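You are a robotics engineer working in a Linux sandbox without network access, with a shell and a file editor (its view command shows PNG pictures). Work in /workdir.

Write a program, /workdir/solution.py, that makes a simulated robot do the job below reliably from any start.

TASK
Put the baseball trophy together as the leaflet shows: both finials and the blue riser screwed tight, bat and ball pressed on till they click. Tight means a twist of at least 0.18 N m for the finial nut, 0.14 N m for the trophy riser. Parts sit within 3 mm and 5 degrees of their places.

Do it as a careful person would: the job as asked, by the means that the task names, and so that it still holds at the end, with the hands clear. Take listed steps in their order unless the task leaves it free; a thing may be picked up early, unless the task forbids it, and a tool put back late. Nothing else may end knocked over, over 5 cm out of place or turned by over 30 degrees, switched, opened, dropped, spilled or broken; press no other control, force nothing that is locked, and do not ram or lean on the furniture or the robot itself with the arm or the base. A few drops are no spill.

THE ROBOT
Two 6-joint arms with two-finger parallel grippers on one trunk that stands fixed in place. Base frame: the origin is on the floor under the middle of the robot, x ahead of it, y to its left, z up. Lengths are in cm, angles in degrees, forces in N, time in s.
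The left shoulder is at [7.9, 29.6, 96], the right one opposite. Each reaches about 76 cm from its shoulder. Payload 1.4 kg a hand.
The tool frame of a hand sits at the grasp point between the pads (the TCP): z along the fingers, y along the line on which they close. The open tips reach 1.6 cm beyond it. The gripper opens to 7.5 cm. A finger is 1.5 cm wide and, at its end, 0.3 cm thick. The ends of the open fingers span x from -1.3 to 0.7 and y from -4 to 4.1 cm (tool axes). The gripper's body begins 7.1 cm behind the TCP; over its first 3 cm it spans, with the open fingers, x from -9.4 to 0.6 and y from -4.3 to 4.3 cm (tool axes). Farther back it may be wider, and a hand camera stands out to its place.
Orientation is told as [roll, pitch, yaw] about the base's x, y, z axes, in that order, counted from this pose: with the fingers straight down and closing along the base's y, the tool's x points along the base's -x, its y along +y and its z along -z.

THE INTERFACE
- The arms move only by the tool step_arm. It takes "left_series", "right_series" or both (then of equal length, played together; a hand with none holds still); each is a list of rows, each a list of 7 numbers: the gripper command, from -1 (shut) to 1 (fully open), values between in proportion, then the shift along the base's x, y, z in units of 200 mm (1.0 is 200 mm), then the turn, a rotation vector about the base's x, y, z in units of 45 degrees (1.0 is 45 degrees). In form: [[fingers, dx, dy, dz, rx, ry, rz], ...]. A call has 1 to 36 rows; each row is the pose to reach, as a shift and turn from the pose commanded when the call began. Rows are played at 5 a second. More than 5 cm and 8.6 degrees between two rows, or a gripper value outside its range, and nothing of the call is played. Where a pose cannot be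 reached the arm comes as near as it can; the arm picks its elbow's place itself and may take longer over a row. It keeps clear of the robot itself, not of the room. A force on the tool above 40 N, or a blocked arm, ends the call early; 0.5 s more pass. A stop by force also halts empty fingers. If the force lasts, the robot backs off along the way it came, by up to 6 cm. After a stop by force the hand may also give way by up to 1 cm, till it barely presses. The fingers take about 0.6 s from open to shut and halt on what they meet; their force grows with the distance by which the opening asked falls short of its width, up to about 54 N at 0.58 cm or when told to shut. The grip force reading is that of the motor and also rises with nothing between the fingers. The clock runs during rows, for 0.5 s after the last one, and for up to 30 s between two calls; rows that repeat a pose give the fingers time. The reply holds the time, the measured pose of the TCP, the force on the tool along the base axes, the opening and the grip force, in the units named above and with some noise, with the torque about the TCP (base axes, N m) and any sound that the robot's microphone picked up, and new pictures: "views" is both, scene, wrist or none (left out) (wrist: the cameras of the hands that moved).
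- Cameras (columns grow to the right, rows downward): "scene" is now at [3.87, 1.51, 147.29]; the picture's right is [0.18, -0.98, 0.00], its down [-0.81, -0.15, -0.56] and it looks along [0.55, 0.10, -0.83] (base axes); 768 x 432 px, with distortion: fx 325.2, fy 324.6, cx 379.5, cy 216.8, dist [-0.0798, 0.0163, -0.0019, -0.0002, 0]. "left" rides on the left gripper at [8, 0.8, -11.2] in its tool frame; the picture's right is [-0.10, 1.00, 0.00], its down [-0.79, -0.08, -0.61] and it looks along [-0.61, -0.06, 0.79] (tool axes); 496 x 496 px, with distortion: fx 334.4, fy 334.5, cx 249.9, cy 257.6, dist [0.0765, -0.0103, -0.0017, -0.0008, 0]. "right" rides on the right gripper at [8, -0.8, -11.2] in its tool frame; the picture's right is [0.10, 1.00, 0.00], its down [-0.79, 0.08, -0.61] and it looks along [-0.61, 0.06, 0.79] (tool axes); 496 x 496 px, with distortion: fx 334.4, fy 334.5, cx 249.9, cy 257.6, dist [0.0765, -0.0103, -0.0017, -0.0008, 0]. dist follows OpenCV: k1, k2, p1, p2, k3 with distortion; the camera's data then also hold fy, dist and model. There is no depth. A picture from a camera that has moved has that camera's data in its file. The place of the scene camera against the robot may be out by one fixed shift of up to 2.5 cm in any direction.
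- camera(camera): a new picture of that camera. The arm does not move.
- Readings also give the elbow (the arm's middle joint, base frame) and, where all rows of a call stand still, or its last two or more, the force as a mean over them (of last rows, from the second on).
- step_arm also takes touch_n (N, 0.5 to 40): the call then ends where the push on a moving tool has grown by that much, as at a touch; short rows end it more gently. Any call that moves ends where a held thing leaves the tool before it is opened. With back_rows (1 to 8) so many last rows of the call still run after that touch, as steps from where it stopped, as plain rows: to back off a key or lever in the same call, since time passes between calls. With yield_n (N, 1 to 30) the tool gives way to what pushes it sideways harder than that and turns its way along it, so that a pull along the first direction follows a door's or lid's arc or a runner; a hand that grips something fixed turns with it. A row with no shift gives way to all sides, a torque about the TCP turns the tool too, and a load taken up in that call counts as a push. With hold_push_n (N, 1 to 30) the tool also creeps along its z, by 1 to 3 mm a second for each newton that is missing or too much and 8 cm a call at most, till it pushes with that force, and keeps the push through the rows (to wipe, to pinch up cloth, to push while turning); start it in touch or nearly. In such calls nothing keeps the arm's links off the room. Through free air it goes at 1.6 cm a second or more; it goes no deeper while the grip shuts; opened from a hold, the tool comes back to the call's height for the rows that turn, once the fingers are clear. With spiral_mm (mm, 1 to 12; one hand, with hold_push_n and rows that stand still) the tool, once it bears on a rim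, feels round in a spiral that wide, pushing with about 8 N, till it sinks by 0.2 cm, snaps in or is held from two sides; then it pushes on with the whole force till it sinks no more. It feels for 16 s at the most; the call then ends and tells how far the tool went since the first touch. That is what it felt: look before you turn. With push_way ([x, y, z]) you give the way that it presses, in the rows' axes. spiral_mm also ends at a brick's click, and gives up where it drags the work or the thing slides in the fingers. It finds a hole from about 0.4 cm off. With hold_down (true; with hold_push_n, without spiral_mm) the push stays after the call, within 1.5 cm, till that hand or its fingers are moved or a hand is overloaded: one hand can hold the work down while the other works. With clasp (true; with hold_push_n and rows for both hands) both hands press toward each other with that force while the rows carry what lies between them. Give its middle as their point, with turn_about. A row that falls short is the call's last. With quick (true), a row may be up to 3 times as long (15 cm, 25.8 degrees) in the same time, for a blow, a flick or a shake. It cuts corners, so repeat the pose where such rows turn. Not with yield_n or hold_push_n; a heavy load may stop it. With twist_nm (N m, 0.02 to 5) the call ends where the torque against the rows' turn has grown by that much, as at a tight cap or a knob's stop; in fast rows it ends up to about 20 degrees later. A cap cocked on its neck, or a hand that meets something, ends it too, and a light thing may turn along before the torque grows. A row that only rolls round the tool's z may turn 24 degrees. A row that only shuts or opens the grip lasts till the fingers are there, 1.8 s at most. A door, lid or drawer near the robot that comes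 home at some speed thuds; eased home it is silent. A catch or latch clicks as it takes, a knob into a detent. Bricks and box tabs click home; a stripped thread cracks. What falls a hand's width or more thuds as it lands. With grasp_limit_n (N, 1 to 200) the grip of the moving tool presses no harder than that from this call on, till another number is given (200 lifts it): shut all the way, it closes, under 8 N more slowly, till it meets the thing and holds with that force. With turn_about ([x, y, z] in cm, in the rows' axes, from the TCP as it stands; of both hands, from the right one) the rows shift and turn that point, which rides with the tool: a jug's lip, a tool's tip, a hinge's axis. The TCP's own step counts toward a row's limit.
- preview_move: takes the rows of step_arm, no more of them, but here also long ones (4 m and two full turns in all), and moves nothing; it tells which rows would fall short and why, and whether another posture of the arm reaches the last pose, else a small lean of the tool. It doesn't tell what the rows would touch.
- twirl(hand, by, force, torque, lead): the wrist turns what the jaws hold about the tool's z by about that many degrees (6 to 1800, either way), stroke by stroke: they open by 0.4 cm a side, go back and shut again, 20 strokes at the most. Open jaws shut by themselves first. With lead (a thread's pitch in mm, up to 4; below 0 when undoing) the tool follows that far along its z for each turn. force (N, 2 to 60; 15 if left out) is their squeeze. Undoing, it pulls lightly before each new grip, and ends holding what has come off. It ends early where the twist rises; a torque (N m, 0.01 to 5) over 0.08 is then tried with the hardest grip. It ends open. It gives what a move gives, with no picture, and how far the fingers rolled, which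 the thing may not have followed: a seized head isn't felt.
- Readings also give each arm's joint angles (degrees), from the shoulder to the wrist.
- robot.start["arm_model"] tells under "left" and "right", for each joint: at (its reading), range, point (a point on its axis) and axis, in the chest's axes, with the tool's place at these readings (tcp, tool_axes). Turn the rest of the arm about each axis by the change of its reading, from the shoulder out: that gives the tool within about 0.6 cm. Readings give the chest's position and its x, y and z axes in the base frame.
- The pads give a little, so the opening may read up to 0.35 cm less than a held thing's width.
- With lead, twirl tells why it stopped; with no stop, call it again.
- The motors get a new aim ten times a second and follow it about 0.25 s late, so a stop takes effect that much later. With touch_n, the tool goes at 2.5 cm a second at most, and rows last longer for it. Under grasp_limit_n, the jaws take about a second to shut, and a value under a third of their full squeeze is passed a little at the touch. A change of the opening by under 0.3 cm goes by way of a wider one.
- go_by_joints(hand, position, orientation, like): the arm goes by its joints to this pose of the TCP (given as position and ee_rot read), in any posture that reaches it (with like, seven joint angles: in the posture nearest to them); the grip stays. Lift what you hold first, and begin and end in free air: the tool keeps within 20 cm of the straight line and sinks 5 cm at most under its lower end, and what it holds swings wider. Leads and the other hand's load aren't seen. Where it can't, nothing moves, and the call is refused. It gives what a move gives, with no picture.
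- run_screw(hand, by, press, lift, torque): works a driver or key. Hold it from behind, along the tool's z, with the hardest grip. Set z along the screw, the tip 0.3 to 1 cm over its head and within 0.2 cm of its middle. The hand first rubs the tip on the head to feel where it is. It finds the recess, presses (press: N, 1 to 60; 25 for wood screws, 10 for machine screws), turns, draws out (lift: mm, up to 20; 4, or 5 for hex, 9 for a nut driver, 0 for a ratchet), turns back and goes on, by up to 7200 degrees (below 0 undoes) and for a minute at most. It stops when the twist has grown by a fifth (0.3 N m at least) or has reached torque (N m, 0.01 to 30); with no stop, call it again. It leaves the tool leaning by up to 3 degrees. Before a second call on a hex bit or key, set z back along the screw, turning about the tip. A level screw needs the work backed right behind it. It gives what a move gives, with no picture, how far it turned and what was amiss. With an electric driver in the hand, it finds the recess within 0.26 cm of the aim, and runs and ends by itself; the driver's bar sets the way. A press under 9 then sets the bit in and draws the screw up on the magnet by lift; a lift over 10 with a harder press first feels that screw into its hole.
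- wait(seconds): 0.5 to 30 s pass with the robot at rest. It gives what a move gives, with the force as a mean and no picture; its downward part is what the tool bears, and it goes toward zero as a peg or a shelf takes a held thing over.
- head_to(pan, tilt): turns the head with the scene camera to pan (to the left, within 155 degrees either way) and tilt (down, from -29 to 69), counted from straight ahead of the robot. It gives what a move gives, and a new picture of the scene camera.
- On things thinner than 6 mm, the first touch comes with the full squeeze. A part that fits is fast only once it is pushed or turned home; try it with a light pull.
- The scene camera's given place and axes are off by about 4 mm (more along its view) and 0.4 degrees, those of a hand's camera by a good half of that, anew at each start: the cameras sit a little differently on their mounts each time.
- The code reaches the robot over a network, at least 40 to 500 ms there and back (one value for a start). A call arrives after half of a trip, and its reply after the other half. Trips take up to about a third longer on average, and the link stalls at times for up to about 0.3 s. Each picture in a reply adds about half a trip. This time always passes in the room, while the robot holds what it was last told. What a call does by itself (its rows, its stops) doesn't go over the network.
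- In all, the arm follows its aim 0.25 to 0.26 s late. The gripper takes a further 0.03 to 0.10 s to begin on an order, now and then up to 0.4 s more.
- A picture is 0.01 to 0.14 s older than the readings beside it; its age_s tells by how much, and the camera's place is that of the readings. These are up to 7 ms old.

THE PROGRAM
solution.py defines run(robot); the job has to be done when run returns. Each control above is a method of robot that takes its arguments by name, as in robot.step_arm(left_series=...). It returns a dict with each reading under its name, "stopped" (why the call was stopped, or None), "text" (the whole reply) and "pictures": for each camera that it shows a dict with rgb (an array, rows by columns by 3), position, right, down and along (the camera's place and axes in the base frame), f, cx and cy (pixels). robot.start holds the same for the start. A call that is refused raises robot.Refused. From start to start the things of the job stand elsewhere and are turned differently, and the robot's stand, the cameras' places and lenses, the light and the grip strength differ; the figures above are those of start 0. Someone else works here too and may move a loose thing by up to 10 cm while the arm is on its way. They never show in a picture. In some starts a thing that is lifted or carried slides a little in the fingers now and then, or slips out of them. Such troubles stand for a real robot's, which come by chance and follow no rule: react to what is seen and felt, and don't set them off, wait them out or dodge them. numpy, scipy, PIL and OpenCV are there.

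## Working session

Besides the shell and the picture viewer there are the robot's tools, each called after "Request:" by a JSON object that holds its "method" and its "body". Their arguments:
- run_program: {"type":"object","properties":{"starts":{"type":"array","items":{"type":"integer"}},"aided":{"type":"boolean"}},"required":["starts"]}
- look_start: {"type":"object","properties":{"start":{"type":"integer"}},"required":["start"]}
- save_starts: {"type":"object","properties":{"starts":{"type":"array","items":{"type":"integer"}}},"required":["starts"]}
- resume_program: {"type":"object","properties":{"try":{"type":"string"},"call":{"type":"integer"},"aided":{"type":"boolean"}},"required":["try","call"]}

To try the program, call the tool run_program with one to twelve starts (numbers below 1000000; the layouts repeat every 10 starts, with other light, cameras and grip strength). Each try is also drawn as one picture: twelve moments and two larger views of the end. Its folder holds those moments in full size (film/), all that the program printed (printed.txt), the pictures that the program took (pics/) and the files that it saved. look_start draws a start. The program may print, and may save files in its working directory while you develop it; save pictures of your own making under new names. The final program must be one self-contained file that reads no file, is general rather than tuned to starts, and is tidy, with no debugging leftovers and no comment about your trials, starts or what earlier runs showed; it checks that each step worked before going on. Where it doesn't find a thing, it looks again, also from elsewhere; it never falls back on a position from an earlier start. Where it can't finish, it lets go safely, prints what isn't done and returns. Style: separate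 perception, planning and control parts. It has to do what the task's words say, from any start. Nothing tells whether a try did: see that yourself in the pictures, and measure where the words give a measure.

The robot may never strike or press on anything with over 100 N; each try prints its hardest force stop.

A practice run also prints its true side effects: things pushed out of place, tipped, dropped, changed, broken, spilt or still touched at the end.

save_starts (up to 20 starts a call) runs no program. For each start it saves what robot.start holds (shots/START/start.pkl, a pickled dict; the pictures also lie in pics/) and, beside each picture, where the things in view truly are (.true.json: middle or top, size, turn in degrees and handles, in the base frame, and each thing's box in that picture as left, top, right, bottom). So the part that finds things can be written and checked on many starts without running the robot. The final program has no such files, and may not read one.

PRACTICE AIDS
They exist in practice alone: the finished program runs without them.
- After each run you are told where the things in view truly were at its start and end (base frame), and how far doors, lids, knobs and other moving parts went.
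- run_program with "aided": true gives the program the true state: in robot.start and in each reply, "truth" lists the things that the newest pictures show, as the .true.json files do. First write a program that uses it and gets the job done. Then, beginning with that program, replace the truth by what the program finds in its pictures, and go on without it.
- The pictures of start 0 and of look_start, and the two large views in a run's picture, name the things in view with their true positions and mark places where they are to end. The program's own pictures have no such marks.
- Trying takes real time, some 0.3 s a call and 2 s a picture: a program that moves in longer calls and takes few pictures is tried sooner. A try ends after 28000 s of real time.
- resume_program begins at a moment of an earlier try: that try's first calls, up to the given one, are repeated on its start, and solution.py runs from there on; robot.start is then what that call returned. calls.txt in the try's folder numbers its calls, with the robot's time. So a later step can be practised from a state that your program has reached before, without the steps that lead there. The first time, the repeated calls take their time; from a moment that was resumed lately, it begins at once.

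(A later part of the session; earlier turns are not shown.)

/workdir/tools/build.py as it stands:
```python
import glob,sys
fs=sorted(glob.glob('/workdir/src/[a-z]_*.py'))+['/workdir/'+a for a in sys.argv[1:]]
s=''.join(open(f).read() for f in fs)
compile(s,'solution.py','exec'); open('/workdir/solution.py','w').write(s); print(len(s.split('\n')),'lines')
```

Request:
{"method": "run_program", "body": {"starts": [61,64,65], "aided": true}}

```text
start 61: the program ran to its end; ended at 451 s after 194 calls; force stops 0; side effects: none; picture: runs/033_start61/film.png
truly, at the start (base frame, cm): trophy base middle [39.2, -11.9, 81.0], turned -135.0 degrees; trophy column middle [46.2, 0.4, 78.0], turned 140.0 degrees; trophy column middle [47.2, 18.9, 78.0], turned 130.0 degrees; marble slab middle [60.0, 13.9, 75.3], turned 43.0 degrees; little bat middle [32.4, 4.5, 77.6], turned -156.0 degrees; finial nut middle [49.4, -16.1, 75.7], turned 46.0 degrees; finial nut middle [55.8, -22.5, 75.7], turned -157.0 degrees; trophy riser middle [40.8, 8.8, 76.2], turned -168.0 degrees; trophy ball middle [61.1, -32.6, 76.9], turned 73.0 degrees; brown carton right bottom flap middle [44.7, 63.5, 74.4], turned to -0.0 degrees (shut 90.0, open 0.0); red tape gun middle [56.8, 40.1, 76.9], turned 7.0 degrees; brown carton back bottom flap middle [44.5, 67.0, 75.1], turned to 0.0 degrees (shut 90.0, open 0.0); brown carton right wall middle [53.7, 62.9, 74.4], turned to 2.0 degrees (shut 90.0, open 0.0); brown carton back wall middle [53.9, 66.5, 75.1], turned to 178.0 degrees (shut 90.0, open 0.0)
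truly, at the end (base frame, cm): trophy base middle [41.1, -29.8, 81.0], turned -149.0 degrees; trophy column middle [46.0, -26.8, 81.2], turned 96.0 degrees; trophy column middle [36.1, -32.8, 81.2], turned 66.0 degrees; marble slab middle [41.1, -29.8, 86.5], turned 31.0 degrees; little bat middle [41.1, -29.8, 80.8], turned 100.0 degrees; finial nut middle [50.7, -39.2, 75.7], turned 6.0 degrees; finial nut middle [55.8, -22.5, 75.7], turned -157.0 degrees; trophy riser middle [40.8, 8.8, 76.2], turned -168.0 degrees; trophy ball middle [61.1, -32.6, 76.9], turned 73.0 degrees; brown carton right bottom flap middle [44.7, 63.5, 74.4], turned to -0.0 degrees (shut 90.0, open 0.0); brown carton back bottom flap middle [44.5, 67.0, 75.1], turned to 0.0 degrees (shut 90.0, open 0.0); brown carton right wall middle [53.7, 62.9, 74.4], turned to 2.0 degrees (shut 90.0, open 0.0); brown carton back wall middle [53.9, 66.5, 75.1], turned to 178.0 degrees (shut 90.0, open 0.0); brown carton front bottom flap middle [45.4, 82.0, 74.2], turned to 0.0 degrees (shut 90.0, open 0.0)
truly, parts that move: brown carton right bottom flap turns from 90 (shut) to 0 (open) degrees: -0 at the start, -0 to -0 on the way, -0 at the end; brown carton back bottom flap turns from 90 (shut) to 0 (open) degrees: 0 at the start, 0 to 0 on the way, 0 at the end; brown carton right wall turns from 90 (shut) to 0 (open) degrees: 2 at the start, 2 to 2 on the way, 2 at the end; brown carton back wall turns from 90 (shut) to 0 (open) degrees: 178 at the start, 178 to 178 on the way, 178 at the end; brown carton front bottom flap turns from 90 (shut) to 0 (open) degrees: 0 at the start, 0 to 0 on the way, 0 at the end
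the bat is on, 0.02 cm from home by the camera
the column is on, 0.04 cm from home by the camera
the column is on, 0.05 cm from home by the camera
the slab is on, 0.00 cm from home by the camera
harness stop: far enough

start 64: the program ran to its end; ended at 461 s after 201 calls; force stops 0; side effects: none; picture: runs/033_start64/film.png
truly, at the start (base frame, cm): trophy base middle [53.7, -1.7, 81.0], turned -135.0 degrees; trophy column middle [50.0, 13.7, 78.0], turned -172.0 degrees; trophy column middle [57.1, 14.7, 78.0], turned 78.0 degrees; marble slab middle [74.6, 1.8, 75.3], turned -7.0 degrees; little bat middle [42.3, 13.9, 77.6], turned -167.0 degrees; finial nut middle [37.1, 6.1, 75.7], turned 67.0 degrees; finial nut middle [32.2, -0.8, 75.7], turned -121.0 degrees; trophy riser middle [41.3, -32.9, 76.2], turned -83.0 degrees; trophy ball middle [41.2, -24.6, 76.9], turned 138.0 degrees; leaflet middle [70.8, -24.5, 87.3], turned -138.0 degrees
truly, at the end (base frame, cm): trophy base middle [36.3, -15.4, 81.0], turned -136.0 degrees; trophy column middle [40.5, -11.3, 81.2], turned 154.0 degrees; trophy column middle [32.0, -19.4, 81.2], turned 41.0 degrees; marble slab middle [36.2, -15.4, 86.5], turned -136.0 degrees; little bat middle [36.3, -15.4, 80.8], turned 176.0 degrees; finial nut middle [37.1, 6.1, 75.7], turned 67.0 degrees; finial nut middle [32.2, -0.8, 75.7], turned -121.0 degrees; trophy riser middle [41.3, -32.9, 76.2], turned -83.0 degrees; trophy ball middle [41.2, -24.6, 76.9], turned 138.0 degrees; leaflet middle [70.8, -24.5, 87.3], turned -138.0 degrees
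the bat is on, 0.00 cm from home by the camera
the column is on, 0.01 cm from home by the camera
the column is on, 0.02 cm from home by the camera
the slab is on, 0.00 cm from home by the camera
harness stop: far enough

start 65: the program ran to its end; ended at 501 s after 197 calls; force stops 0; side effects: none; picture: runs/033_start65/film.png
truly, at the start (base frame, cm): trophy base middle [37.2, -7.6, 81.0], turned -136.0 degrees; trophy column middle [34.2, 4.1, 78.0], turned -110.0 degrees; trophy column middle [50.0, 2.2, 78.0], turned -32.0 degrees; marble slab middle [60.3, 19.1, 75.3], turned 67.0 degrees; little bat middle [44.5, 4.8, 77.6], turned 21.0 degrees; finial nut middle [44.8, -18.3, 75.7], turned 73.0 degrees; finial nut middle [30.3, -22.6, 75.7], turned 17.0 degrees; trophy riser middle [34.0, -37.7, 76.2], turned 45.0 degrees; trophy ball middle [46.2, -28.9, 76.9], turned -175.0 degrees
truly, at the end (base frame, cm): trophy base middle [37.3, -21.3, 81.0], turned -151.0 degrees; trophy column middle [42.3, -18.5, 81.2], turned -172.0 degrees; trophy column middle [32.2, -24.1, 81.2], turned -79.0 degrees; marble slab middle [37.2, -21.5, 86.5], turned 29.0 degrees; little bat middle [37.3, -21.3, 80.8], turned 50.0 degrees; finial nut middle [45.9, -39.4, 75.7], turned 33.0 degrees; finial nut middle [39.8, -45.3, 75.7], turned -23.0 degrees; trophy riser middle [34.0, -37.7, 76.2], turned 45.0 degrees; trophy ball middle [46.2, -28.9, 76.9], turned -175.0 degrees; brown carton right bottom flap middle [41.2, 67.0, 74.4], turned to -0.0 degrees (shut 90.0, open 0.0); brown carton back bottom flap middle [41.0, 70.5, 75.1], turned to 0.0 degrees (shut 90.0, open 0.0); leaflet middle [75.3, -13.1, 87.3], turned -89.0 degrees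; brown carton right wall middle [50.2, 66.5, 74.4], turned to 2.0 degrees (shut 90.0, open 0.0); brown carton back wall middle [50.4, 70.0, 75.1], turned to 178.0 degrees (shut 90.0, open 0.0); red tape gun middle [53.3, 43.7, 76.9], turned 7.0 degrees
truly, parts that move: brown carton right bottom flap turns from 90 (shut) to 0 (open) degrees: -0 at the start, -0 to -0 on the way, -0 at the end; brown carton back bottom flap turns from 90 (shut) to 0 (open) degrees: 0 at the start, 0 to 0 on the way, 0 at the end; brown carton right wall turns from 90 (shut) to 0 (open) degrees: 2 at the start, 2 to 2 on the way, 2 at the end; brown carton back wall turns from 90 (shut) to 0 (open) degrees: 178 at the start, 178 to 178 on the way, 178 at the end
the bat is on, 0.04 cm from home by the camera
the column is on, 0.03 cm from home by the camera
the column is on, 0.06 cm from home by the camera
the slab is not where it was seen
the slab is on, 0.00 cm from home by the camera
harness stop: far enough
```

```bash
cd /workdir; ls runs | tail -15; wc -l src/*.py; grep -n "slab is not" -B8 -A12 runs/033_start65/trace.txt | cut -c1-220 | head -60
```

```text
027_start66
027_start67
027_start68
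027_start69
028_start61
028_start64
028_start65
029_start41
029_start42
030_start64
031_start65
032_start65
033_start61
033_start64
033_start65
   400 src/a_geometry.py
   305 src/b_perception.py
   570 src/c_survey.py
   399 src/d_planning.py
   159 src/e_control.py
   377 src/f_hand.py
   204 src/g_job.py
  2414 total
133- 138  339.3    gap 0.06 [0.82, 0.81] true 0.0 tilt 0
134- 140  348.5   stock table 73.63 base [ 37.98 -21.74] 29 e[-0.68  0.44] [0.82, 0.82, 0.95, 0.95] sla[61. 19.]e[-0.96  0.28] bal[ 47. -29.]e[-0.65  0.22] fin[ 47. -40.]e[-0.69  0.31] fin[ 40. -45.]e[-0.4   0.14] ris[ 3
135- 140  348.5 CALIBRATE left
136- 142  357.5    sight [0.91] base e[-0.7   0.46] table 73.69 off [ 0.05  0.35  0.09 -2.42 -1.02  1.17]
137- 144  362.2    sight [0.87] base e[-0.7   0.51] table 73.71 off [ 0.    0.31  0.27 -2.67 -0.91  1.39]
138- 146  367.8    sight [0.87] base e[-0.72  0.53] table 73.72 off [ 0.11  0.31  0.3  -2.61 -0.77  1.52]
139- 146  367.8 TAKE left slab [61.26 18.82] lean 24 ease 4.9 spread 3.4
140- 148  374.8    locate FAILED [0.05, 0.21, 0.16, 0.15, 0.16, 0.15]
141: 148  374.8 TROUBLE the slab is not where it was seen
142- 150  383.1   stock table 73.72 base [ 38.02 -21.83] 29 e[-0.72  0.53] [0.82, 0.82, 0.98, 0.98] sla[71. 17.]e[-1.02  0.43] bal[ 47. -29.]e[-0.42  0.26] fin[ 47. -40.]e[-0.74  0.38] fin[ 40. -45.]e[-0.41  0.2 ] ris[ 3
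143- 150  383.1 TAKE left slab [70.72 16.77] lean 49 ease 4.1 spread 3.4
144- 152  392.9    locate slab [70.66 16.71 73.33] e[-0.96  0.49] [0.74, 0.74, 0.74, 0.74, 0.46, 0.56]
145- 154  396.8    locate slab [70.97 16.53 73.21] e[-1.27  0.67] [0.72, 0.71, 0.67, 0.56, 0.69, 0.55]
146- 157  405.3    settled [ 0.13 -0.02  0.27 -0.03 -0.02  0.02]
147- 158  407.2   taken width 0.48 grip [1.89 0.   2.55] axis [-0.76  0.   -0.65]
148- 161  411.0    grip [2.06 0.03 2.24] axis [-0.76 -0.   -0.65] moved [ 0.17  0.03 -0.31] 0.1 [0.88]
149- 161  411.0 PUT DOWN
150- 164  422.0    grip [2.11 0.1  2.19] axis [-0.76 -0.   -0.65] moved [ 0.05  0.08 -0.05] 0.1 [0.96]
151- 168  429.1   put [40.    0.   73.72]
152- 170  437.2   stock table 73.72 base [ 38.02 -21.83] 29 e[-0.72  0.53] [0.82, 0.82, 0.97, 0.97] sla[41.  0.]e[-0.91  0.15] bal[ 47. -29.]e[-0.41  0.24] fin[ 47. -40.]e[-0.74  0.38] fin[ 40. -45.]e[-0.41  0.2 ] ris[ 3
153- 170  437.2 TAKE right slab [40.51  0.45] lean 16 ease 4.2 spread 3.4
```

```bash
cd /workdir; cp -r src old/src_034; python3 tools/build.py; wc -l solution.py; awk 'length>120' solution.py | wc -l; python3 -m pyflakes solution.py 2>&1 | head; sed -n 1,420p solution.py
```

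```text
2415 lines
2414 solution.py
1
python3.13: No module named pyflakes
"""Puts the baseball trophy together with two soft arms and three cameras.

Parts of this file: geometry, perception, planning, control, and the job itself.
Lengths are in cm, angles in degrees, forces in N; poses are 4 x 4 matrices.
"""
import contextlib
import itertools
import re
from collections import namedtuple

import cv2
import numpy as np
from scipy import ndimage
from scipy.linalg import block_diag
from scipy.optimize import linear_sum_assignment
from scipy.spatial import ConvexHull, cKDTree
from scipy.spatial.transform import Rotation

# ======================================================================================
# Geometry: poses, the arms' kinematics, the shapes of the parts and of the hands
# ======================================================================================

UP = np.array([0.0, 0.0, 1.0])
FINGERS_DOWN = np.diag([-1.0, 1.0, -1.0])
SIDES = {"left": 1, "right": -1}


def unit(v):
    v = np.asarray(v, float)
    return v / np.maximum(np.linalg.norm(v, axis=-1, keepdims=True), 1e-9)


def turn(vector):
    """The rotation matrix of a rotation vector in degrees."""
    return Rotation.from_rotvec(np.asarray(vector, float), degrees=True).as_matrix()


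def turn_of(matrix):
    return Rotation.from_matrix(matrix[:3, :3]).as_rotvec(degrees=True)


def turn_between(a, b):
    """The shortest rotation that takes direction a to direction b."""
    axis = np.cross(unit(a), unit(b))
    return turn(unit(axis) * angle_between(a, b))


def angle_between(a, b):
    return float(np.degrees(np.arccos(np.clip(unit(a) @ unit(b), -1, 1))))


def pose(position=(0, 0, 0), rotation=None):
    result = np.eye(4)
    result[:3, 3] = position
    if rotation is not None:
        result[:3, :3] = rotation
    return result


def inverse(p):
    return pose(-p[:3, :3].T @ p[:3, 3], p[:3, :3].T)


def apply(p, points):
    return np.asarray(points, float) @ p[:3, :3].T + p[:3, 3]


def shifted(p, shift):
    return pose(p[:3, 3] + shift, p[:3, :3])


def nudged(p, step):
    """The pose shifted by step[:3] and turned about its own origin by step[3:]."""
    return pose(p[:3, 3] + step[:3], turn(step[3:]) @ p[:3, :3])


def difference(a, b):
    """The step that nudges pose b into pose a."""
    return np.r_[a[:3, 3] - b[:3, 3], turn_of(a[:3, :3] @ b[:3, :3].T)]


def flat_pose(position, yaw):
    return pose(position, turn(UP * yaw))


def heading(v):
    return float(np.degrees(np.arctan2(v[1], v[0])))


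def direction(yaw):
    return np.array([np.cos(np.radians(yaw)), np.sin(np.radians(yaw)), 0.0])


def wrapped(angle, period=360.0):
    return (angle + period / 2) % period - period / 2


def hand_rotation(yaw, lean):
    """Fingers down, leaning forward by lean, with the camera looking toward yaw."""
    return turn(UP * yaw) @ turn([0, -lean, 0]) @ FINGERS_DOWN


class Kinematics:
    """One arm: yaw, shoulder, elbow, wrist pitch, wrist yaw, roll."""

    UPPER, FORE, FORE_RISE, WRIST, HAND, HAND_OFFSET, SHOULDER = 26.4, 24.5, 6.0, 7.4, 16.63, 4.4, 2.0
    LOW = np.array([-148.0, -88, 2, -88, 2, -118])
    HIGH = np.array([173.0, 118, 175, 88, 178, 118])
    STRETCHED = 14.0

    def __init__(self, side):
        self.sign = SIDES[side]
        self.root = np.array([6.0, 30.0 * self.sign, 96.0])

    def links(self, q):
        """Elbow, wrist pitch point, wrist yaw point and the tool's pose."""
        yaw, shoulder, elbow, pitch, side, roll = np.radians(q)
        out = np.array([np.cos(yaw), -self.sign * np.sin(yaw), 0])
        across = np.array([-out[1], out[0], 0])

        def along(angle):
            return out * np.sin(angle) + UP * np.cos(angle)

        fore, hand = shoulder + elbow, shoulder + elbow + pitch
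        at_elbow = self.root + self.SHOULDER * out + self.UPPER * along(shoulder)
        at_pitch = at_elbow + self.FORE * along(fore) + self.FORE_RISE * along(fore - np.pi / 2)
        at_yaw = at_pitch + self.WRIST * along(hand)
        z = along(hand) * np.sin(side) - across * self.sign * np.cos(side)
        x0 = along(hand + np.pi / 2)
        x = x0 * np.cos(roll) - self.sign * np.cross(z, x0) * np.sin(roll)
        tool = pose(at_yaw + self.HAND * z + self.HAND_OFFSET * x, np.array([x, np.cross(z, x), z]).T)
        return at_elbow, at_pitch, at_yaw, tool

    def forward(self, q):
        return self.links(q)[3]

    def joints(self, tool):
        """Joint angles for a pose of the tool, or None where it is too far."""
        x, z = tool[:3, 0], tool[:3, 2]
        at_yaw = tool[:3, 3] - self.HAND * z - self.HAND_OFFSET * x - self.root
        yaw = np.arctan2(at_yaw[1], at_yaw[0])
        out = np.array([np.cos(yaw), np.sin(yaw), 0])
        across = np.array([-out[1], out[0], 0])
        hand = np.arctan2(z @ out, z[2]) % (2 * np.pi)
        reach = at_yaw @ out - self.SHOULDER - self.WRIST * np.sin(hand)
        rise = at_yaw[2] - self.WRIST * np.cos(hand)
        fore = np.hypot(self.FORE, self.FORE_RISE)
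        cosine = (reach ** 2 + rise ** 2 - self.UPPER ** 2 - fore ** 2) / (2 * self.UPPER * fore)
        if abs(cosine) > 1:
            return None
        bend = np.arccos(cosine)
        shoulder = np.arctan2(reach, rise) - np.arctan2(fore * np.sin(bend), self.UPPER + fore * cosine)
        elbow = bend + np.arctan2(self.FORE_RISE, self.FORE)
        x0 = out * np.cos(hand) - UP * np.sin(hand)
        roll = np.arctan2(x0 @ np.cross(x, z), x0 @ x)
        side = np.pi / 2 + self.sign * np.arcsin(np.clip(z @ across, -1, 1))
        return np.degrees([-self.sign * yaw, shoulder, elbow, hand - shoulder - elbow, side, -self.sign * roll])

    def margin(self, tool, offsets=0.0, bend=0.0):
        """Degrees left to the nearest end of a joint, with the elbow kept bent; below zero it is out of reach."""
        q = self.joints(tool)
        if q is None:
            return -90.0
        q = q - offsets
        return float(min((q - self.LOW).min(), (self.HIGH - q).min(), (q[2] - self.STRETCHED - bend) / 2.5))

    def jacobian(self, q):
        """cm and degrees of the tool for a degree of each joint."""
        here = self.forward(q)
        return np.array([difference(self.forward(q + step), here) for step in np.eye(6) * 0.01]).T * 100

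    def bearing(self, point):
        return heading(np.asarray(point) - self.root)

    def distance(self, points):
        return np.linalg.norm((np.asarray(points) - self.root)[..., :2], axis=-1)


KINEMATICS = {side: Kinematics(side) for side in SIDES}


def nearer_side(point):
    return min(SIDES, key=lambda side: KINEMATICS[side].distance(point))


def trunk_room(tool):
    """How far a hand is from where its folded arm may meet the trunk, whose upper corners are the nearest part."""
    wrist = apply(tool, [[-4.4, 0, -16.6], [-4.4, 0, -7.0]])
    wrist[:, 1] = abs(wrist[:, 1])
    return float((np.linalg.norm(np.maximum(wrist - [4.8, 33.3, 92.2], 0), axis=1) - [23.5, 22.5]).min())


def edge_set(points, tangents, outward, material, outline, weight):
    """Samples on edges. outline tells that what lies outward is background."""
    n = len(points)
    return dict(point=points, tangent=np.broadcast_to(tangents, (n, 3)), outward=np.broadcast_to(outward, (n, 3)),
                material=np.full(n, material), outline=np.broadcast_to(outline, n), weight=np.full(n, float(weight)))


def joined(sets):
    return {key: np.concatenate([s[key] for s in sets]) for key in sets[0]}


def chosen(samples, keep):
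    return {key: value[keep] for key, value in samples.items()}


GOLD, RED, BLUE, WHITE, DARK, STEEL, HOLE = range(7)


class Lathe:
    """A turned solid. Its profile lists (radius, height, material of the band above)."""

    def __init__(self, profile, at=(0, 0), faceted=False, trust=1.0, creases=()):
        self.r, self.z = (np.array([p[i] for p in profile], float) for i in (0, 1))
        self.material = [p[2] for p in profile]
        self.at = np.array([at[0], at[1], 0.0])
        self.faceted, self.trust, self.creases = faceted, trust, creases
        self.normals = unit(np.c_[np.diff(self.z), -np.diff(self.r)])

    def edges(self, eye, spacing):
        eye = eye - self.at
        rho, azimuth = max(np.hypot(eye[0], eye[1]), 1e-6), np.arctan2(eye[1], eye[0])
        sets = []
        for i, (nr, nz) in enumerate(self.normals):
            if abs(nr) < 0.2:
                continue
            cosine = (nr * self.r[i] + nz * (self.z[i] - eye[2])) / (nr * rho)
            if abs(cosine) >= 1:
                continue
            dr, dz = self.r[i + 1] - self.r[i], self.z[i + 1] - self.z[i]
            count = max(1, int(np.hypot(dr, dz) / spacing))
            share = (np.arange(count)[:, None] + 0.5) / count
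            for angle in azimuth + np.arccos(cosine) * np.array([1, -1]):
                out = np.array([np.cos(angle), np.sin(angle), 0])
                points = self.at + (self.r[i] + dr * share) * out + (self.z[i] + dz * share) * UP
                sets.append(edge_set(points, dr * out + dz * UP, nr * out + nz * UP, self.material[i], True,
                                     self.trust * (0.3 if self.faceted and i == 1 else 1)))
        for i in range(1, len(self.normals)):
            (r0, z0), (r1, z1) = below, above = self.normals[i - 1], self.normals[i]
            count = max(8, int(2 * np.pi * self.r[i] / spacing))
            angles = azimuth + (np.arange(count) + 0.5) * 2 * np.pi / count
            out = np.c_[np.cos(angles), np.sin(angles), np.zeros(count)]
            radial, rise = out @ eye - self.r[i], eye[2] - self.z[i]
            faces_below, faces_above = r0 * radial + z0 * rise > 0, r1 * radial + z1 * rise > 0
            convex = r0 * z1 - z0 * r1 > 0
            outline = (faces_below != faces_above) & convex
            crease = faces_below & faces_above & (self.material[i - 1] != self.material[i] or i in self.creases)
            keep = outline | crease
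            if keep.any():
                out, mean = out[keep], below + above
                material = self.material[i] if faces_above[keep].mean() > 0.5 else self.material[i - 1]
                sets.append(edge_set(self.at + self.r[i] * out + self.z[i] * UP, np.cross(UP, out),
                                     mean[0] * out + mean[1] * UP, material, outline[keep],
                                     self.trust * (0.3 if self.faceted and i <= 2 else 1)))
        return sets

    def hides(self, eye, points):
        ray, eye = points - eye, eye - self.at
        flat = np.maximum((ray[:, :2] ** 2).sum(1), 1e-9)
        nearest = -(ray[:, :2] @ eye[:2]) / flat
        gap = self.r.max() ** 2 - ((eye[:2] + nearest[:, None] * ray[:, :2]) ** 2).sum(1)
        half = np.sqrt(np.maximum(gap, 0) / flat)
        rise = np.where(abs(ray[:, 2]) < 1e-9, 1e-9, ray[:, 2])
        ends = np.sort([(self.z[0] - eye[2]) / rise, (self.z[-1] - eye[2]) / rise], axis=0)
        first = np.maximum(np.maximum(nearest - half, ends[0]), 0)
        last = np.minimum(np.minimum(nearest + half, ends[1]), 1)
        share = first[:, None] + (last - first)[:, None] * (np.arange(14) + 0.5) / 14
        inside = eye + share[..., None] * ray[:, None]
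        radius = np.interp(inside[..., 2], self.z + np.arange(len(self.z)) * 1e-6, self.r)
        deep = np.hypot(inside[..., 0], inside[..., 1]) < radius - 0.03
        return (gap > 0) & (last - first > 0.004) & deep.any(1)

    def pieces(self):
        """Convex pieces as point sets, with their materials."""
        angles = np.arange(16) * np.pi / 8
        ring = np.c_[np.cos(angles), np.sin(angles), np.zeros(16)]
        return [(np.vstack([self.at + self.r[k] * ring + self.z[k] * UP for k in (i, i + 1)]), self.material[i])
                for i in range(len(self.normals)) if self.z[i + 1] > self.z[i]]

    def clearance(self, points):
        """The distance to the solid, with whatever lies under an overhang counted as part of it."""
        local = points - self.at
        beside = np.maximum(np.hypot(local[:, :1], local[:, 1:2]) - self.r, 0)
        beyond = np.maximum(np.maximum(local[:, 2:] - self.z, self.z[0] - local[:, 2:]), 0)
        return np.hypot(beside, beyond).min(1)


class Block:
    """A box that begins foot above its frame's origin, with round holes in its top."""

    def __init__(self, size, material, foot=0.0, holes=(), rounding=0.0):
        self.half = np.array(size, float) / 2
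        self.middle = UP * (foot + self.half[2])
        self.material, self.holes, self.rounding = material, holes, rounding

    def edges(self, eye, spacing):
        sets, axes, local, core = [], np.eye(3), eye - self.middle, self.half - self.rounding
        for along, a, b in ((0, 1, 2), (1, 0, 2), (2, 0, 1)):
            count = max(2, int(2 * self.half[along] / spacing))
            run = ((np.arange(count)[:, None] + 0.5) / count * 2 - 1) * (core[along] - 0.1) * axes[along]
            for sa, sb in itertools.product((1, -1), repeat=2):
                facing = int(sa * local[a] > self.half[a]) + int(sb * local[b] > self.half[b])
                if facing:
                    corner = sa * core[a] * axes[a] + sb * core[b] * axes[b]
                    out = unit(sa * axes[a] + sb * axes[b])
                    if facing == 1:
                        side = unit(np.cross(axes[along], local - corner))
                        out = side * np.sign(side @ out)
                    sets.append(edge_set(self.middle + corner + run + self.rounding * out, axes[along], out,
                                         self.material, facing == 1, 0.35 if facing == 2 or (b, sb) == (2, -1) else 1))
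        angles = np.arange(12) * np.pi / 6
        out = np.c_[np.cos(angles), np.sin(angles), np.zeros(12)]
        for x, radius in self.holes if local[2] > self.half[2] else ():
            rim = self.middle + [x, 0, self.half[2]] + radius * out
            sets.append(edge_set(rim, np.cross(UP, out), out, HOLE, False, 1.0))
        return sets

    def hides(self, eye, points):
        ray = points - eye
        ray = np.where(abs(ray) < 1e-9, 1e-9, ray)
        core = self.half - 0.03 - 0.3 * self.rounding
        ends = np.sort([(self.middle + s * core - eye) / ray for s in (1, -1)], axis=0)
        return np.maximum(ends[0].max(1), 0) < np.minimum(ends[1].min(1), 1)

    def pieces(self):
        return [(self.middle + self.half * np.array(list(itertools.product((1, -1), repeat=3))), self.material)]

    def clearance(self, points):
        return np.linalg.norm(np.maximum(abs(points - self.middle) - self.half, 0), axis=1)


def turned(material, *profile, **options):
    """A Lathe of one material, shut at both ends."""
    points = [(0, profile[0][1]), *profile, (0, profile[-1][1])]
    return Lathe([(r, z, material) for r, z in points], **options)


def peg(foot, height):
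    return turned(STEEL, (0.28, foot), (0.28, foot + height - 0.1), (0.18, foot + height), trust=0.5)


BASE_HEIGHT, ROD_X, ROD_TOP, PEG_HEIGHT = 3.2, 5.8, 13.9, 0.8
COLUMN_HEIGHT, SLAB_HEIGHT, STUD_HEIGHT, RISER_HEIGHT = 8.0, 1.4, 1.2, 3.56
BALL_RADIUS, BALL_MIDDLE = 2.46, 3.33

SHAPES = {
    "base": [Block((18, 8.5, BASE_HEIGHT - 0.2), DARK, foot=0.2, rounding=0.15), peg(BASE_HEIGHT, PEG_HEIGHT),
             *[turned(STEEL, (0.26, BASE_HEIGHT), (0.26, ROD_TOP - 1.5), (0.29, ROD_TOP - 1.45), (0.29, ROD_TOP - 0.15),
                      (0.17, ROD_TOP), at=(x, 0)) for x in (ROD_X, -ROD_X)]],
    "bat": [turned(GOLD, (1.38, 0), (1.4, 1.03), (0.47, 1.27), (0.57, 1.47), (0.31, 1.75), (0.32, 3.2), (0.67, 5.23),
                   (0.7, 6.9), (0.4, 7.22), creases=(2, 9))],
    "column": [Lathe([(0, 0, GOLD), (1.7, 0, GOLD), (1.7, 0.55, GOLD), (1.58, 0.55, RED), (1.58, 7.45, GOLD),
                      (1.7, 7.45, GOLD), (1.7, COLUMN_HEIGHT, GOLD), (0.365, COLUMN_HEIGHT, HOLE),
                      (0, COLUMN_HEIGHT, HOLE)])],
    "slab": [Block((16, 5.2, SLAB_HEIGHT), WHITE, holes=((ROD_X, 0.4), (-ROD_X, 0.4)), rounding=0.02),
             peg(SLAB_HEIGHT, STUD_HEIGHT)],
    "finial": [turned(GOLD, (1.25, 0), (1.285, 1.61), (0.615, 1.72), (0.88, 2.405), (0.63, 2.94), (0.14, 3.46),
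                      faceted=True, creases=(2,))],
    "riser": [turned(BLUE, (1.75, 0), (1.77, 1.49), (1.03, 2.06), (1.0, 2.88), (1.49, 3.48), (1.49, RISER_HEIGHT),
                     faceted=True, creases=(2, 6)),
              peg(RISER_HEIGHT, PEG_HEIGHT)],
    "ball": [turned(GOLD, (1.39, 0), *[(BALL_RADIUS * np.cos(a), BALL_MIDDLE + BALL_RADIUS * np.sin(a))
                                       for a in np.radians(np.linspace(-55.5, 82, 18))])],
}
PIECES = {kind: [piece for solid in solids for piece in solid.pieces()] for kind, solids in SHAPES.items()}
CORNERS = {kind: np.unique(np.vstack([points for points, _ in pieces]), axis=0) for kind, pieces in PIECES.items()}

FINGER = np.array([[0.5, 0, 1.6], [-1.1, 0, 1.7], [-2.5, 0, 0], [-5.8, 0, -4.3], [-5.8, 0, -7.1], [0.7, 0, -7.1],
                   [0.5, 0.3, 1.6], [-1.1, 0.3, 1.7], [0.7, 0.95, -1.0], [0.7, 2.5, -5.4], [0.7, 2.5, -7.1],
                   [-5.8, 2.5, -5.4], [-5.8, 2.5, -7.1]])
PALM = np.array(list(itertools.product((0.7, -9.4), (-4.4, 4.4), (-6.3, -10.5))))
CAMERA = np.array([[x, y, z] for x, z in ((9.7, -9.8), (6.3, -12.5), (11.1, -11.7), (7.7, -14.3)) for y in (-3, 3)])
CAMERA_STALK = np.array(list(itertools.product((0.7, 7.0), (-1.0, 1.0), (-9.5, -13.0))))
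WRIST = np.array(list(itertools.product((-0.3, -8.5), (-4.0, 4.0), (-10.5, -26.0))))


def finger_corners(opening):
    return [(FINGER + [0, opening / 2, 0]) * [1, s, 1] for s in (1, -1)]


def skin(corners, spacing):
    """Points that cover the surface of a convex piece."""
    points = []
    for triangle in corners[ConvexHull(corners).simplices]:
        n = 1 + int(np.linalg.norm(triangle - np.roll(triangle, 1, 0), axis=1).max() / spacing)
        points.append(np.array([(i, j, n - i - j) for i in range(n + 1) for j in range(n + 1 - i)]) / n @ triangle)
    points = np.vstack([corners, *points])
    thinned = np.unique(np.round(points / spacing), axis=0, return_index=True)[1]
    return points[np.union1d(thinned, np.unique(np.round(corners / 0.7), axis=0, return_index=True)[1])]


FINGER_SKIN = skin(FINGER, 1.1)
PART_SKIN = {kind: skin(corners, 1.5) for kind, corners in CORNERS.items()}
WRIST_SKIN = np.vstack([skin(PALM, 1.8), skin(CAMERA, 1.8), skin(CAMERA_STALK, 1.8), skin(WRIST, 3.0)])


def hand_points(opening):
    finger = FINGER_SKIN + [0, opening / 2, 0]
    return np.vstack([finger, finger * [1, -1, 1], WRIST_SKIN])


# ======================================================================================
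# Perception: pictures, and fitting the shapes of the parts to their edges
# ======================================================================================

def ramp(value, low, high):
    return np.clip((value - low) / (high - low), 0, 1)


def disc(radius):
    return cv2.getStructuringElement(cv2.MORPH_ELLIPSE, (2 * int(radius) + 1,) * 2)


def sample(image, pixels):
    """Bilinear samples of an image at pixels (rows of an array, columns, x and y)."""
    pixels = pixels.astype(np.float32)
    return cv2.remap(image, pixels[..., 0], pixels[..., 1], cv2.INTER_LINEAR, borderMode=cv2.BORDER_REPLICATE)
```

```bash
cd /workdir; cat src/g_job.py
```

```text
# ======================================================================================
# The job
# ======================================================================================

MISHAPS = (Trouble, ValueError, LookupError, RuntimeError, np.linalg.LinAlgError, cv2.error)


class Job:
    """Takes stock of the table before each action, and does the next thing that the leaflet needs."""

    TABLE_GUESS = 75.0
    MOST_ACTIONS, MOST_TROUBLES_IN_A_ROW, MOST_DETOURS, MOST_SECONDS = 70, 7, 6, 3000
    ROUND_THE_BASE = ((10, 0), (4, 14), (4, -14))
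    ROUND_AN_ARM = ((42, 60), (62, 40), (62, 8), (38, 20))

    def __init__(self, robot):
        self.link = Link(robot)
        self.calibration = Calibration(self.TABLE_GUESS)
        self.world = World(self.calibration)
        self.planner = Planner(self.world)
        self.hands = {side: Hand(Arm(self.link, side, self.calibration), self.world, self.planner) for side in SIDES}
        self.worker, self.station = None, None
        self.done, self.base_slides, self.detours = 0, 0, 0

    def wanted(self):
        return [step.kind for step in LEAFLET[len(self.world.mounted):]]

    def hand(self, side):
        """A hand that is ready for work, with the other out of its way."""
        for other in self.hands.values():
            if other.side != side:
                other.park()
        if not self.hands[side].calibrated:
            self.hands[side].calibrate()
        return self.hands[side]

    def look_from_head(self, pan=0, tilt=55):
        view = View(self.link.call("head_to", pan=pan, tilt=tilt)["pictures"]["scene"])
        self.calibration.place(view, "scene")
        self.world.take_in(view, self.wanted())

    def take_stock(self):
        for hand in self.hands.values():
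            hand.park()
        for pan in (0, 25, -25):
            try:
                return self.look_from_head(pan)
            except Trouble as trouble:
                print(trouble)
        raise Trouble("the table could not be made out")

    def loose(self, kind):
        """The loose parts of a kind; if the head sees none, it and the hands look again from elsewhere."""
        def found():
            return [part for part in self.world.loose if part.kind == kind]

        for pan, tilt in ((20, 62), (-20, 62), (0, 55)):
            if not found():
                self.look_from_head(pan, tilt)
        base, other = self.world.trophy()[0].position, (set(SIDES) - {self.worker}).pop()
        looks = [(self.worker, base[:2] + shift) for shift in self.ROUND_THE_BASE]
        looks += [(side, (x, y * SIDES[side])) for side in (self.worker, other) for x, y in self.ROUND_AN_ARM]
        for side, place in looks:
            if not found():
                self.hand(side).look_round(np.r_[place, self.world.table()], self.wanted())
        if not found():
            self.world.phantoms.clear()
            raise Trouble(f"no {kind} can be found")
        return found()

    def relay(self, part, keep_off=None):
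        plan = self.planner.relay(part, self.worker, keep_off)
        if plan is not None:
            hand = self.hand(plan[0].side)
            hand.pick(plan[0])
            hand.put_down(plan[1])
        return plan is not None

    def slide(self, body, shifts):
        """Drags a block, or first clears a part out of its way."""
        plan = self.planner.slide(body, shifts, self.worker)
        if plan is None:
            return False
        if plan.blockers:
            return any(self.relay(part, plan.swept) for part in plan.blockers)
        hand = self.hand(plan.hold.side)
        hand.slide(plan)
        if body is self.world.base:
            self.base_slides += 1
            hand.calibrate((0,))
        return True

    def bring_base(self):
        if self.station is None:
            self.worker, self.station = self.planner.station()
        if not self.planner.can_screw(self.worker, min(-1 + 0.8 * self.base_slides, 1.5)):
            base = self.world.trophy()[0]
            if not self.slide(base, [(self.station - base.position) * [1, 1, 0]]):
                self.station = None
                raise Trouble("the base can't be brought within reach")
            return True
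        return False

    def bring_nearer(self, parts):
        """Moves one of the parts to where the working hand can take it, or else clears a neighbour away."""
        kinematics = KINEMATICS[self.worker]
        parts = sorted(parts, key=lambda part: kinematics.distance(part.position))
        if any(self.relay(part) for part in parts):
            return
        part = parts[0]
        if part.kind == "slab":
            inward = [KINEMATICS[side].bearing(part.position) + 180 for side in SIDES]
            shifts = [length * direction(yaw + off) for length in (14, 9) for off in (0, 25, -25) for yaw in inward]
            if self.slide(part, shifts):
                return
        neighbours = [other for other in self.world.loose
                      if other is not part and part.clearance(other.corners()).min() < 7]
        if not any(self.relay(other, part.corners()) for other in neighbours):
            self.hand(nearer_side(part.position)).look_round(part.middle(), self.wanted())
            raise Trouble(f"the {part.kind} can't be taken hold of")

    def act(self):
        """Does one thing toward the next step of the leaflet."""
        step, world = LEAFLET[self.done], self.world
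        self.take_stock()
        if any(hand.hold is not None for hand in self.hands.values()):
            raise Trouble("a part is still in the hand")
        if len(world.mounted) == self.done:
            if not any(hand.calibrated for hand in self.hands.values()):
                self.hand(nearer_side(world.trophy()[0].position))
                return
            if self.done == 0 and (self.bring_base() or any(map(self.relay, self.planner.hemmed_in()))):
                return
            parts = self.loose(step.kind)
            hold = self.planner.direct_hold(self.worker, parts, step)
            if hold is None:
                return self.bring_nearer(parts)
            if hold.risky and self.detours < self.MOST_DETOURS and self.relay(hold.part):
                self.detours += 1
                return
            hand = self.hand(self.worker)
            hand.pick(hold)
            hand.mount(step)
        self.fasten(step)
        self.done += 1

    def fasten(self, step):
        """Makes sure that the part is on its seat, and screws it tight or presses it home where that is still to do."""
        hand = self.hand(self.worker)
        gap = hand.gap_under(step)
        if gap is None:
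            self.world.mounted.pop()
            raise Trouble(f"the {step.kind} is not on its seat")
        if step.twist:
            hand.screw(step)
            gap = hand.gap_under(step)
        for _ in range(3):
            if step.kind in PRESSED and not self.link.clicked:
                hand.press_again()
                gap = hand.gap_under(step)
        if gap is None or gap > 0.35:
            raise Trouble(f"the {step.kind} is not down on its seat")
        if step.kind in PRESSED and not self.link.clicked:
            print(f"the {step.kind} is down, but was not heard to click")
        print(f"the {step.kind} is on, {max(gap, 0):.2f} cm from home by the camera")

    def make_safe(self):
        """Sets down whatever a hand holds and lifts the hands clear."""
        for hand in self.hands.values():
            try:
                hand.check_hold()
                if hand.hold is not None:
                    hand.put_down(self.planner.spots(hand.hold.part, self.worker))
                elif hand.arm.opening < 1:
                    hand.let_go(hand.arm.width() + 1.8, 4.5)
            except MISHAPS as trouble:
                print(trouble)

    def run(self):
        troubles = 0
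        for _ in range(self.MOST_ACTIONS):
            late = self.link.reply["clock"] > self.MOST_SECONDS
            if self.done == len(LEAFLET) or troubles == self.MOST_TROUBLES_IN_A_ROW or late:
                break
            try:
                self.act()
                troubles = 0
            except MISHAPS as trouble:
                print(trouble)
                troubles += 1
                self.make_safe()
        for hand in self.hands.values():
            try:
                hand.park()
            except MISHAPS as trouble:
                print(trouble)
        left = [step.kind for step in LEAFLET[self.done:]]
        print(f"not done: {', '.join(left)}" if left else "the trophy is put together")


def run(robot):
    Job(robot).run()
```

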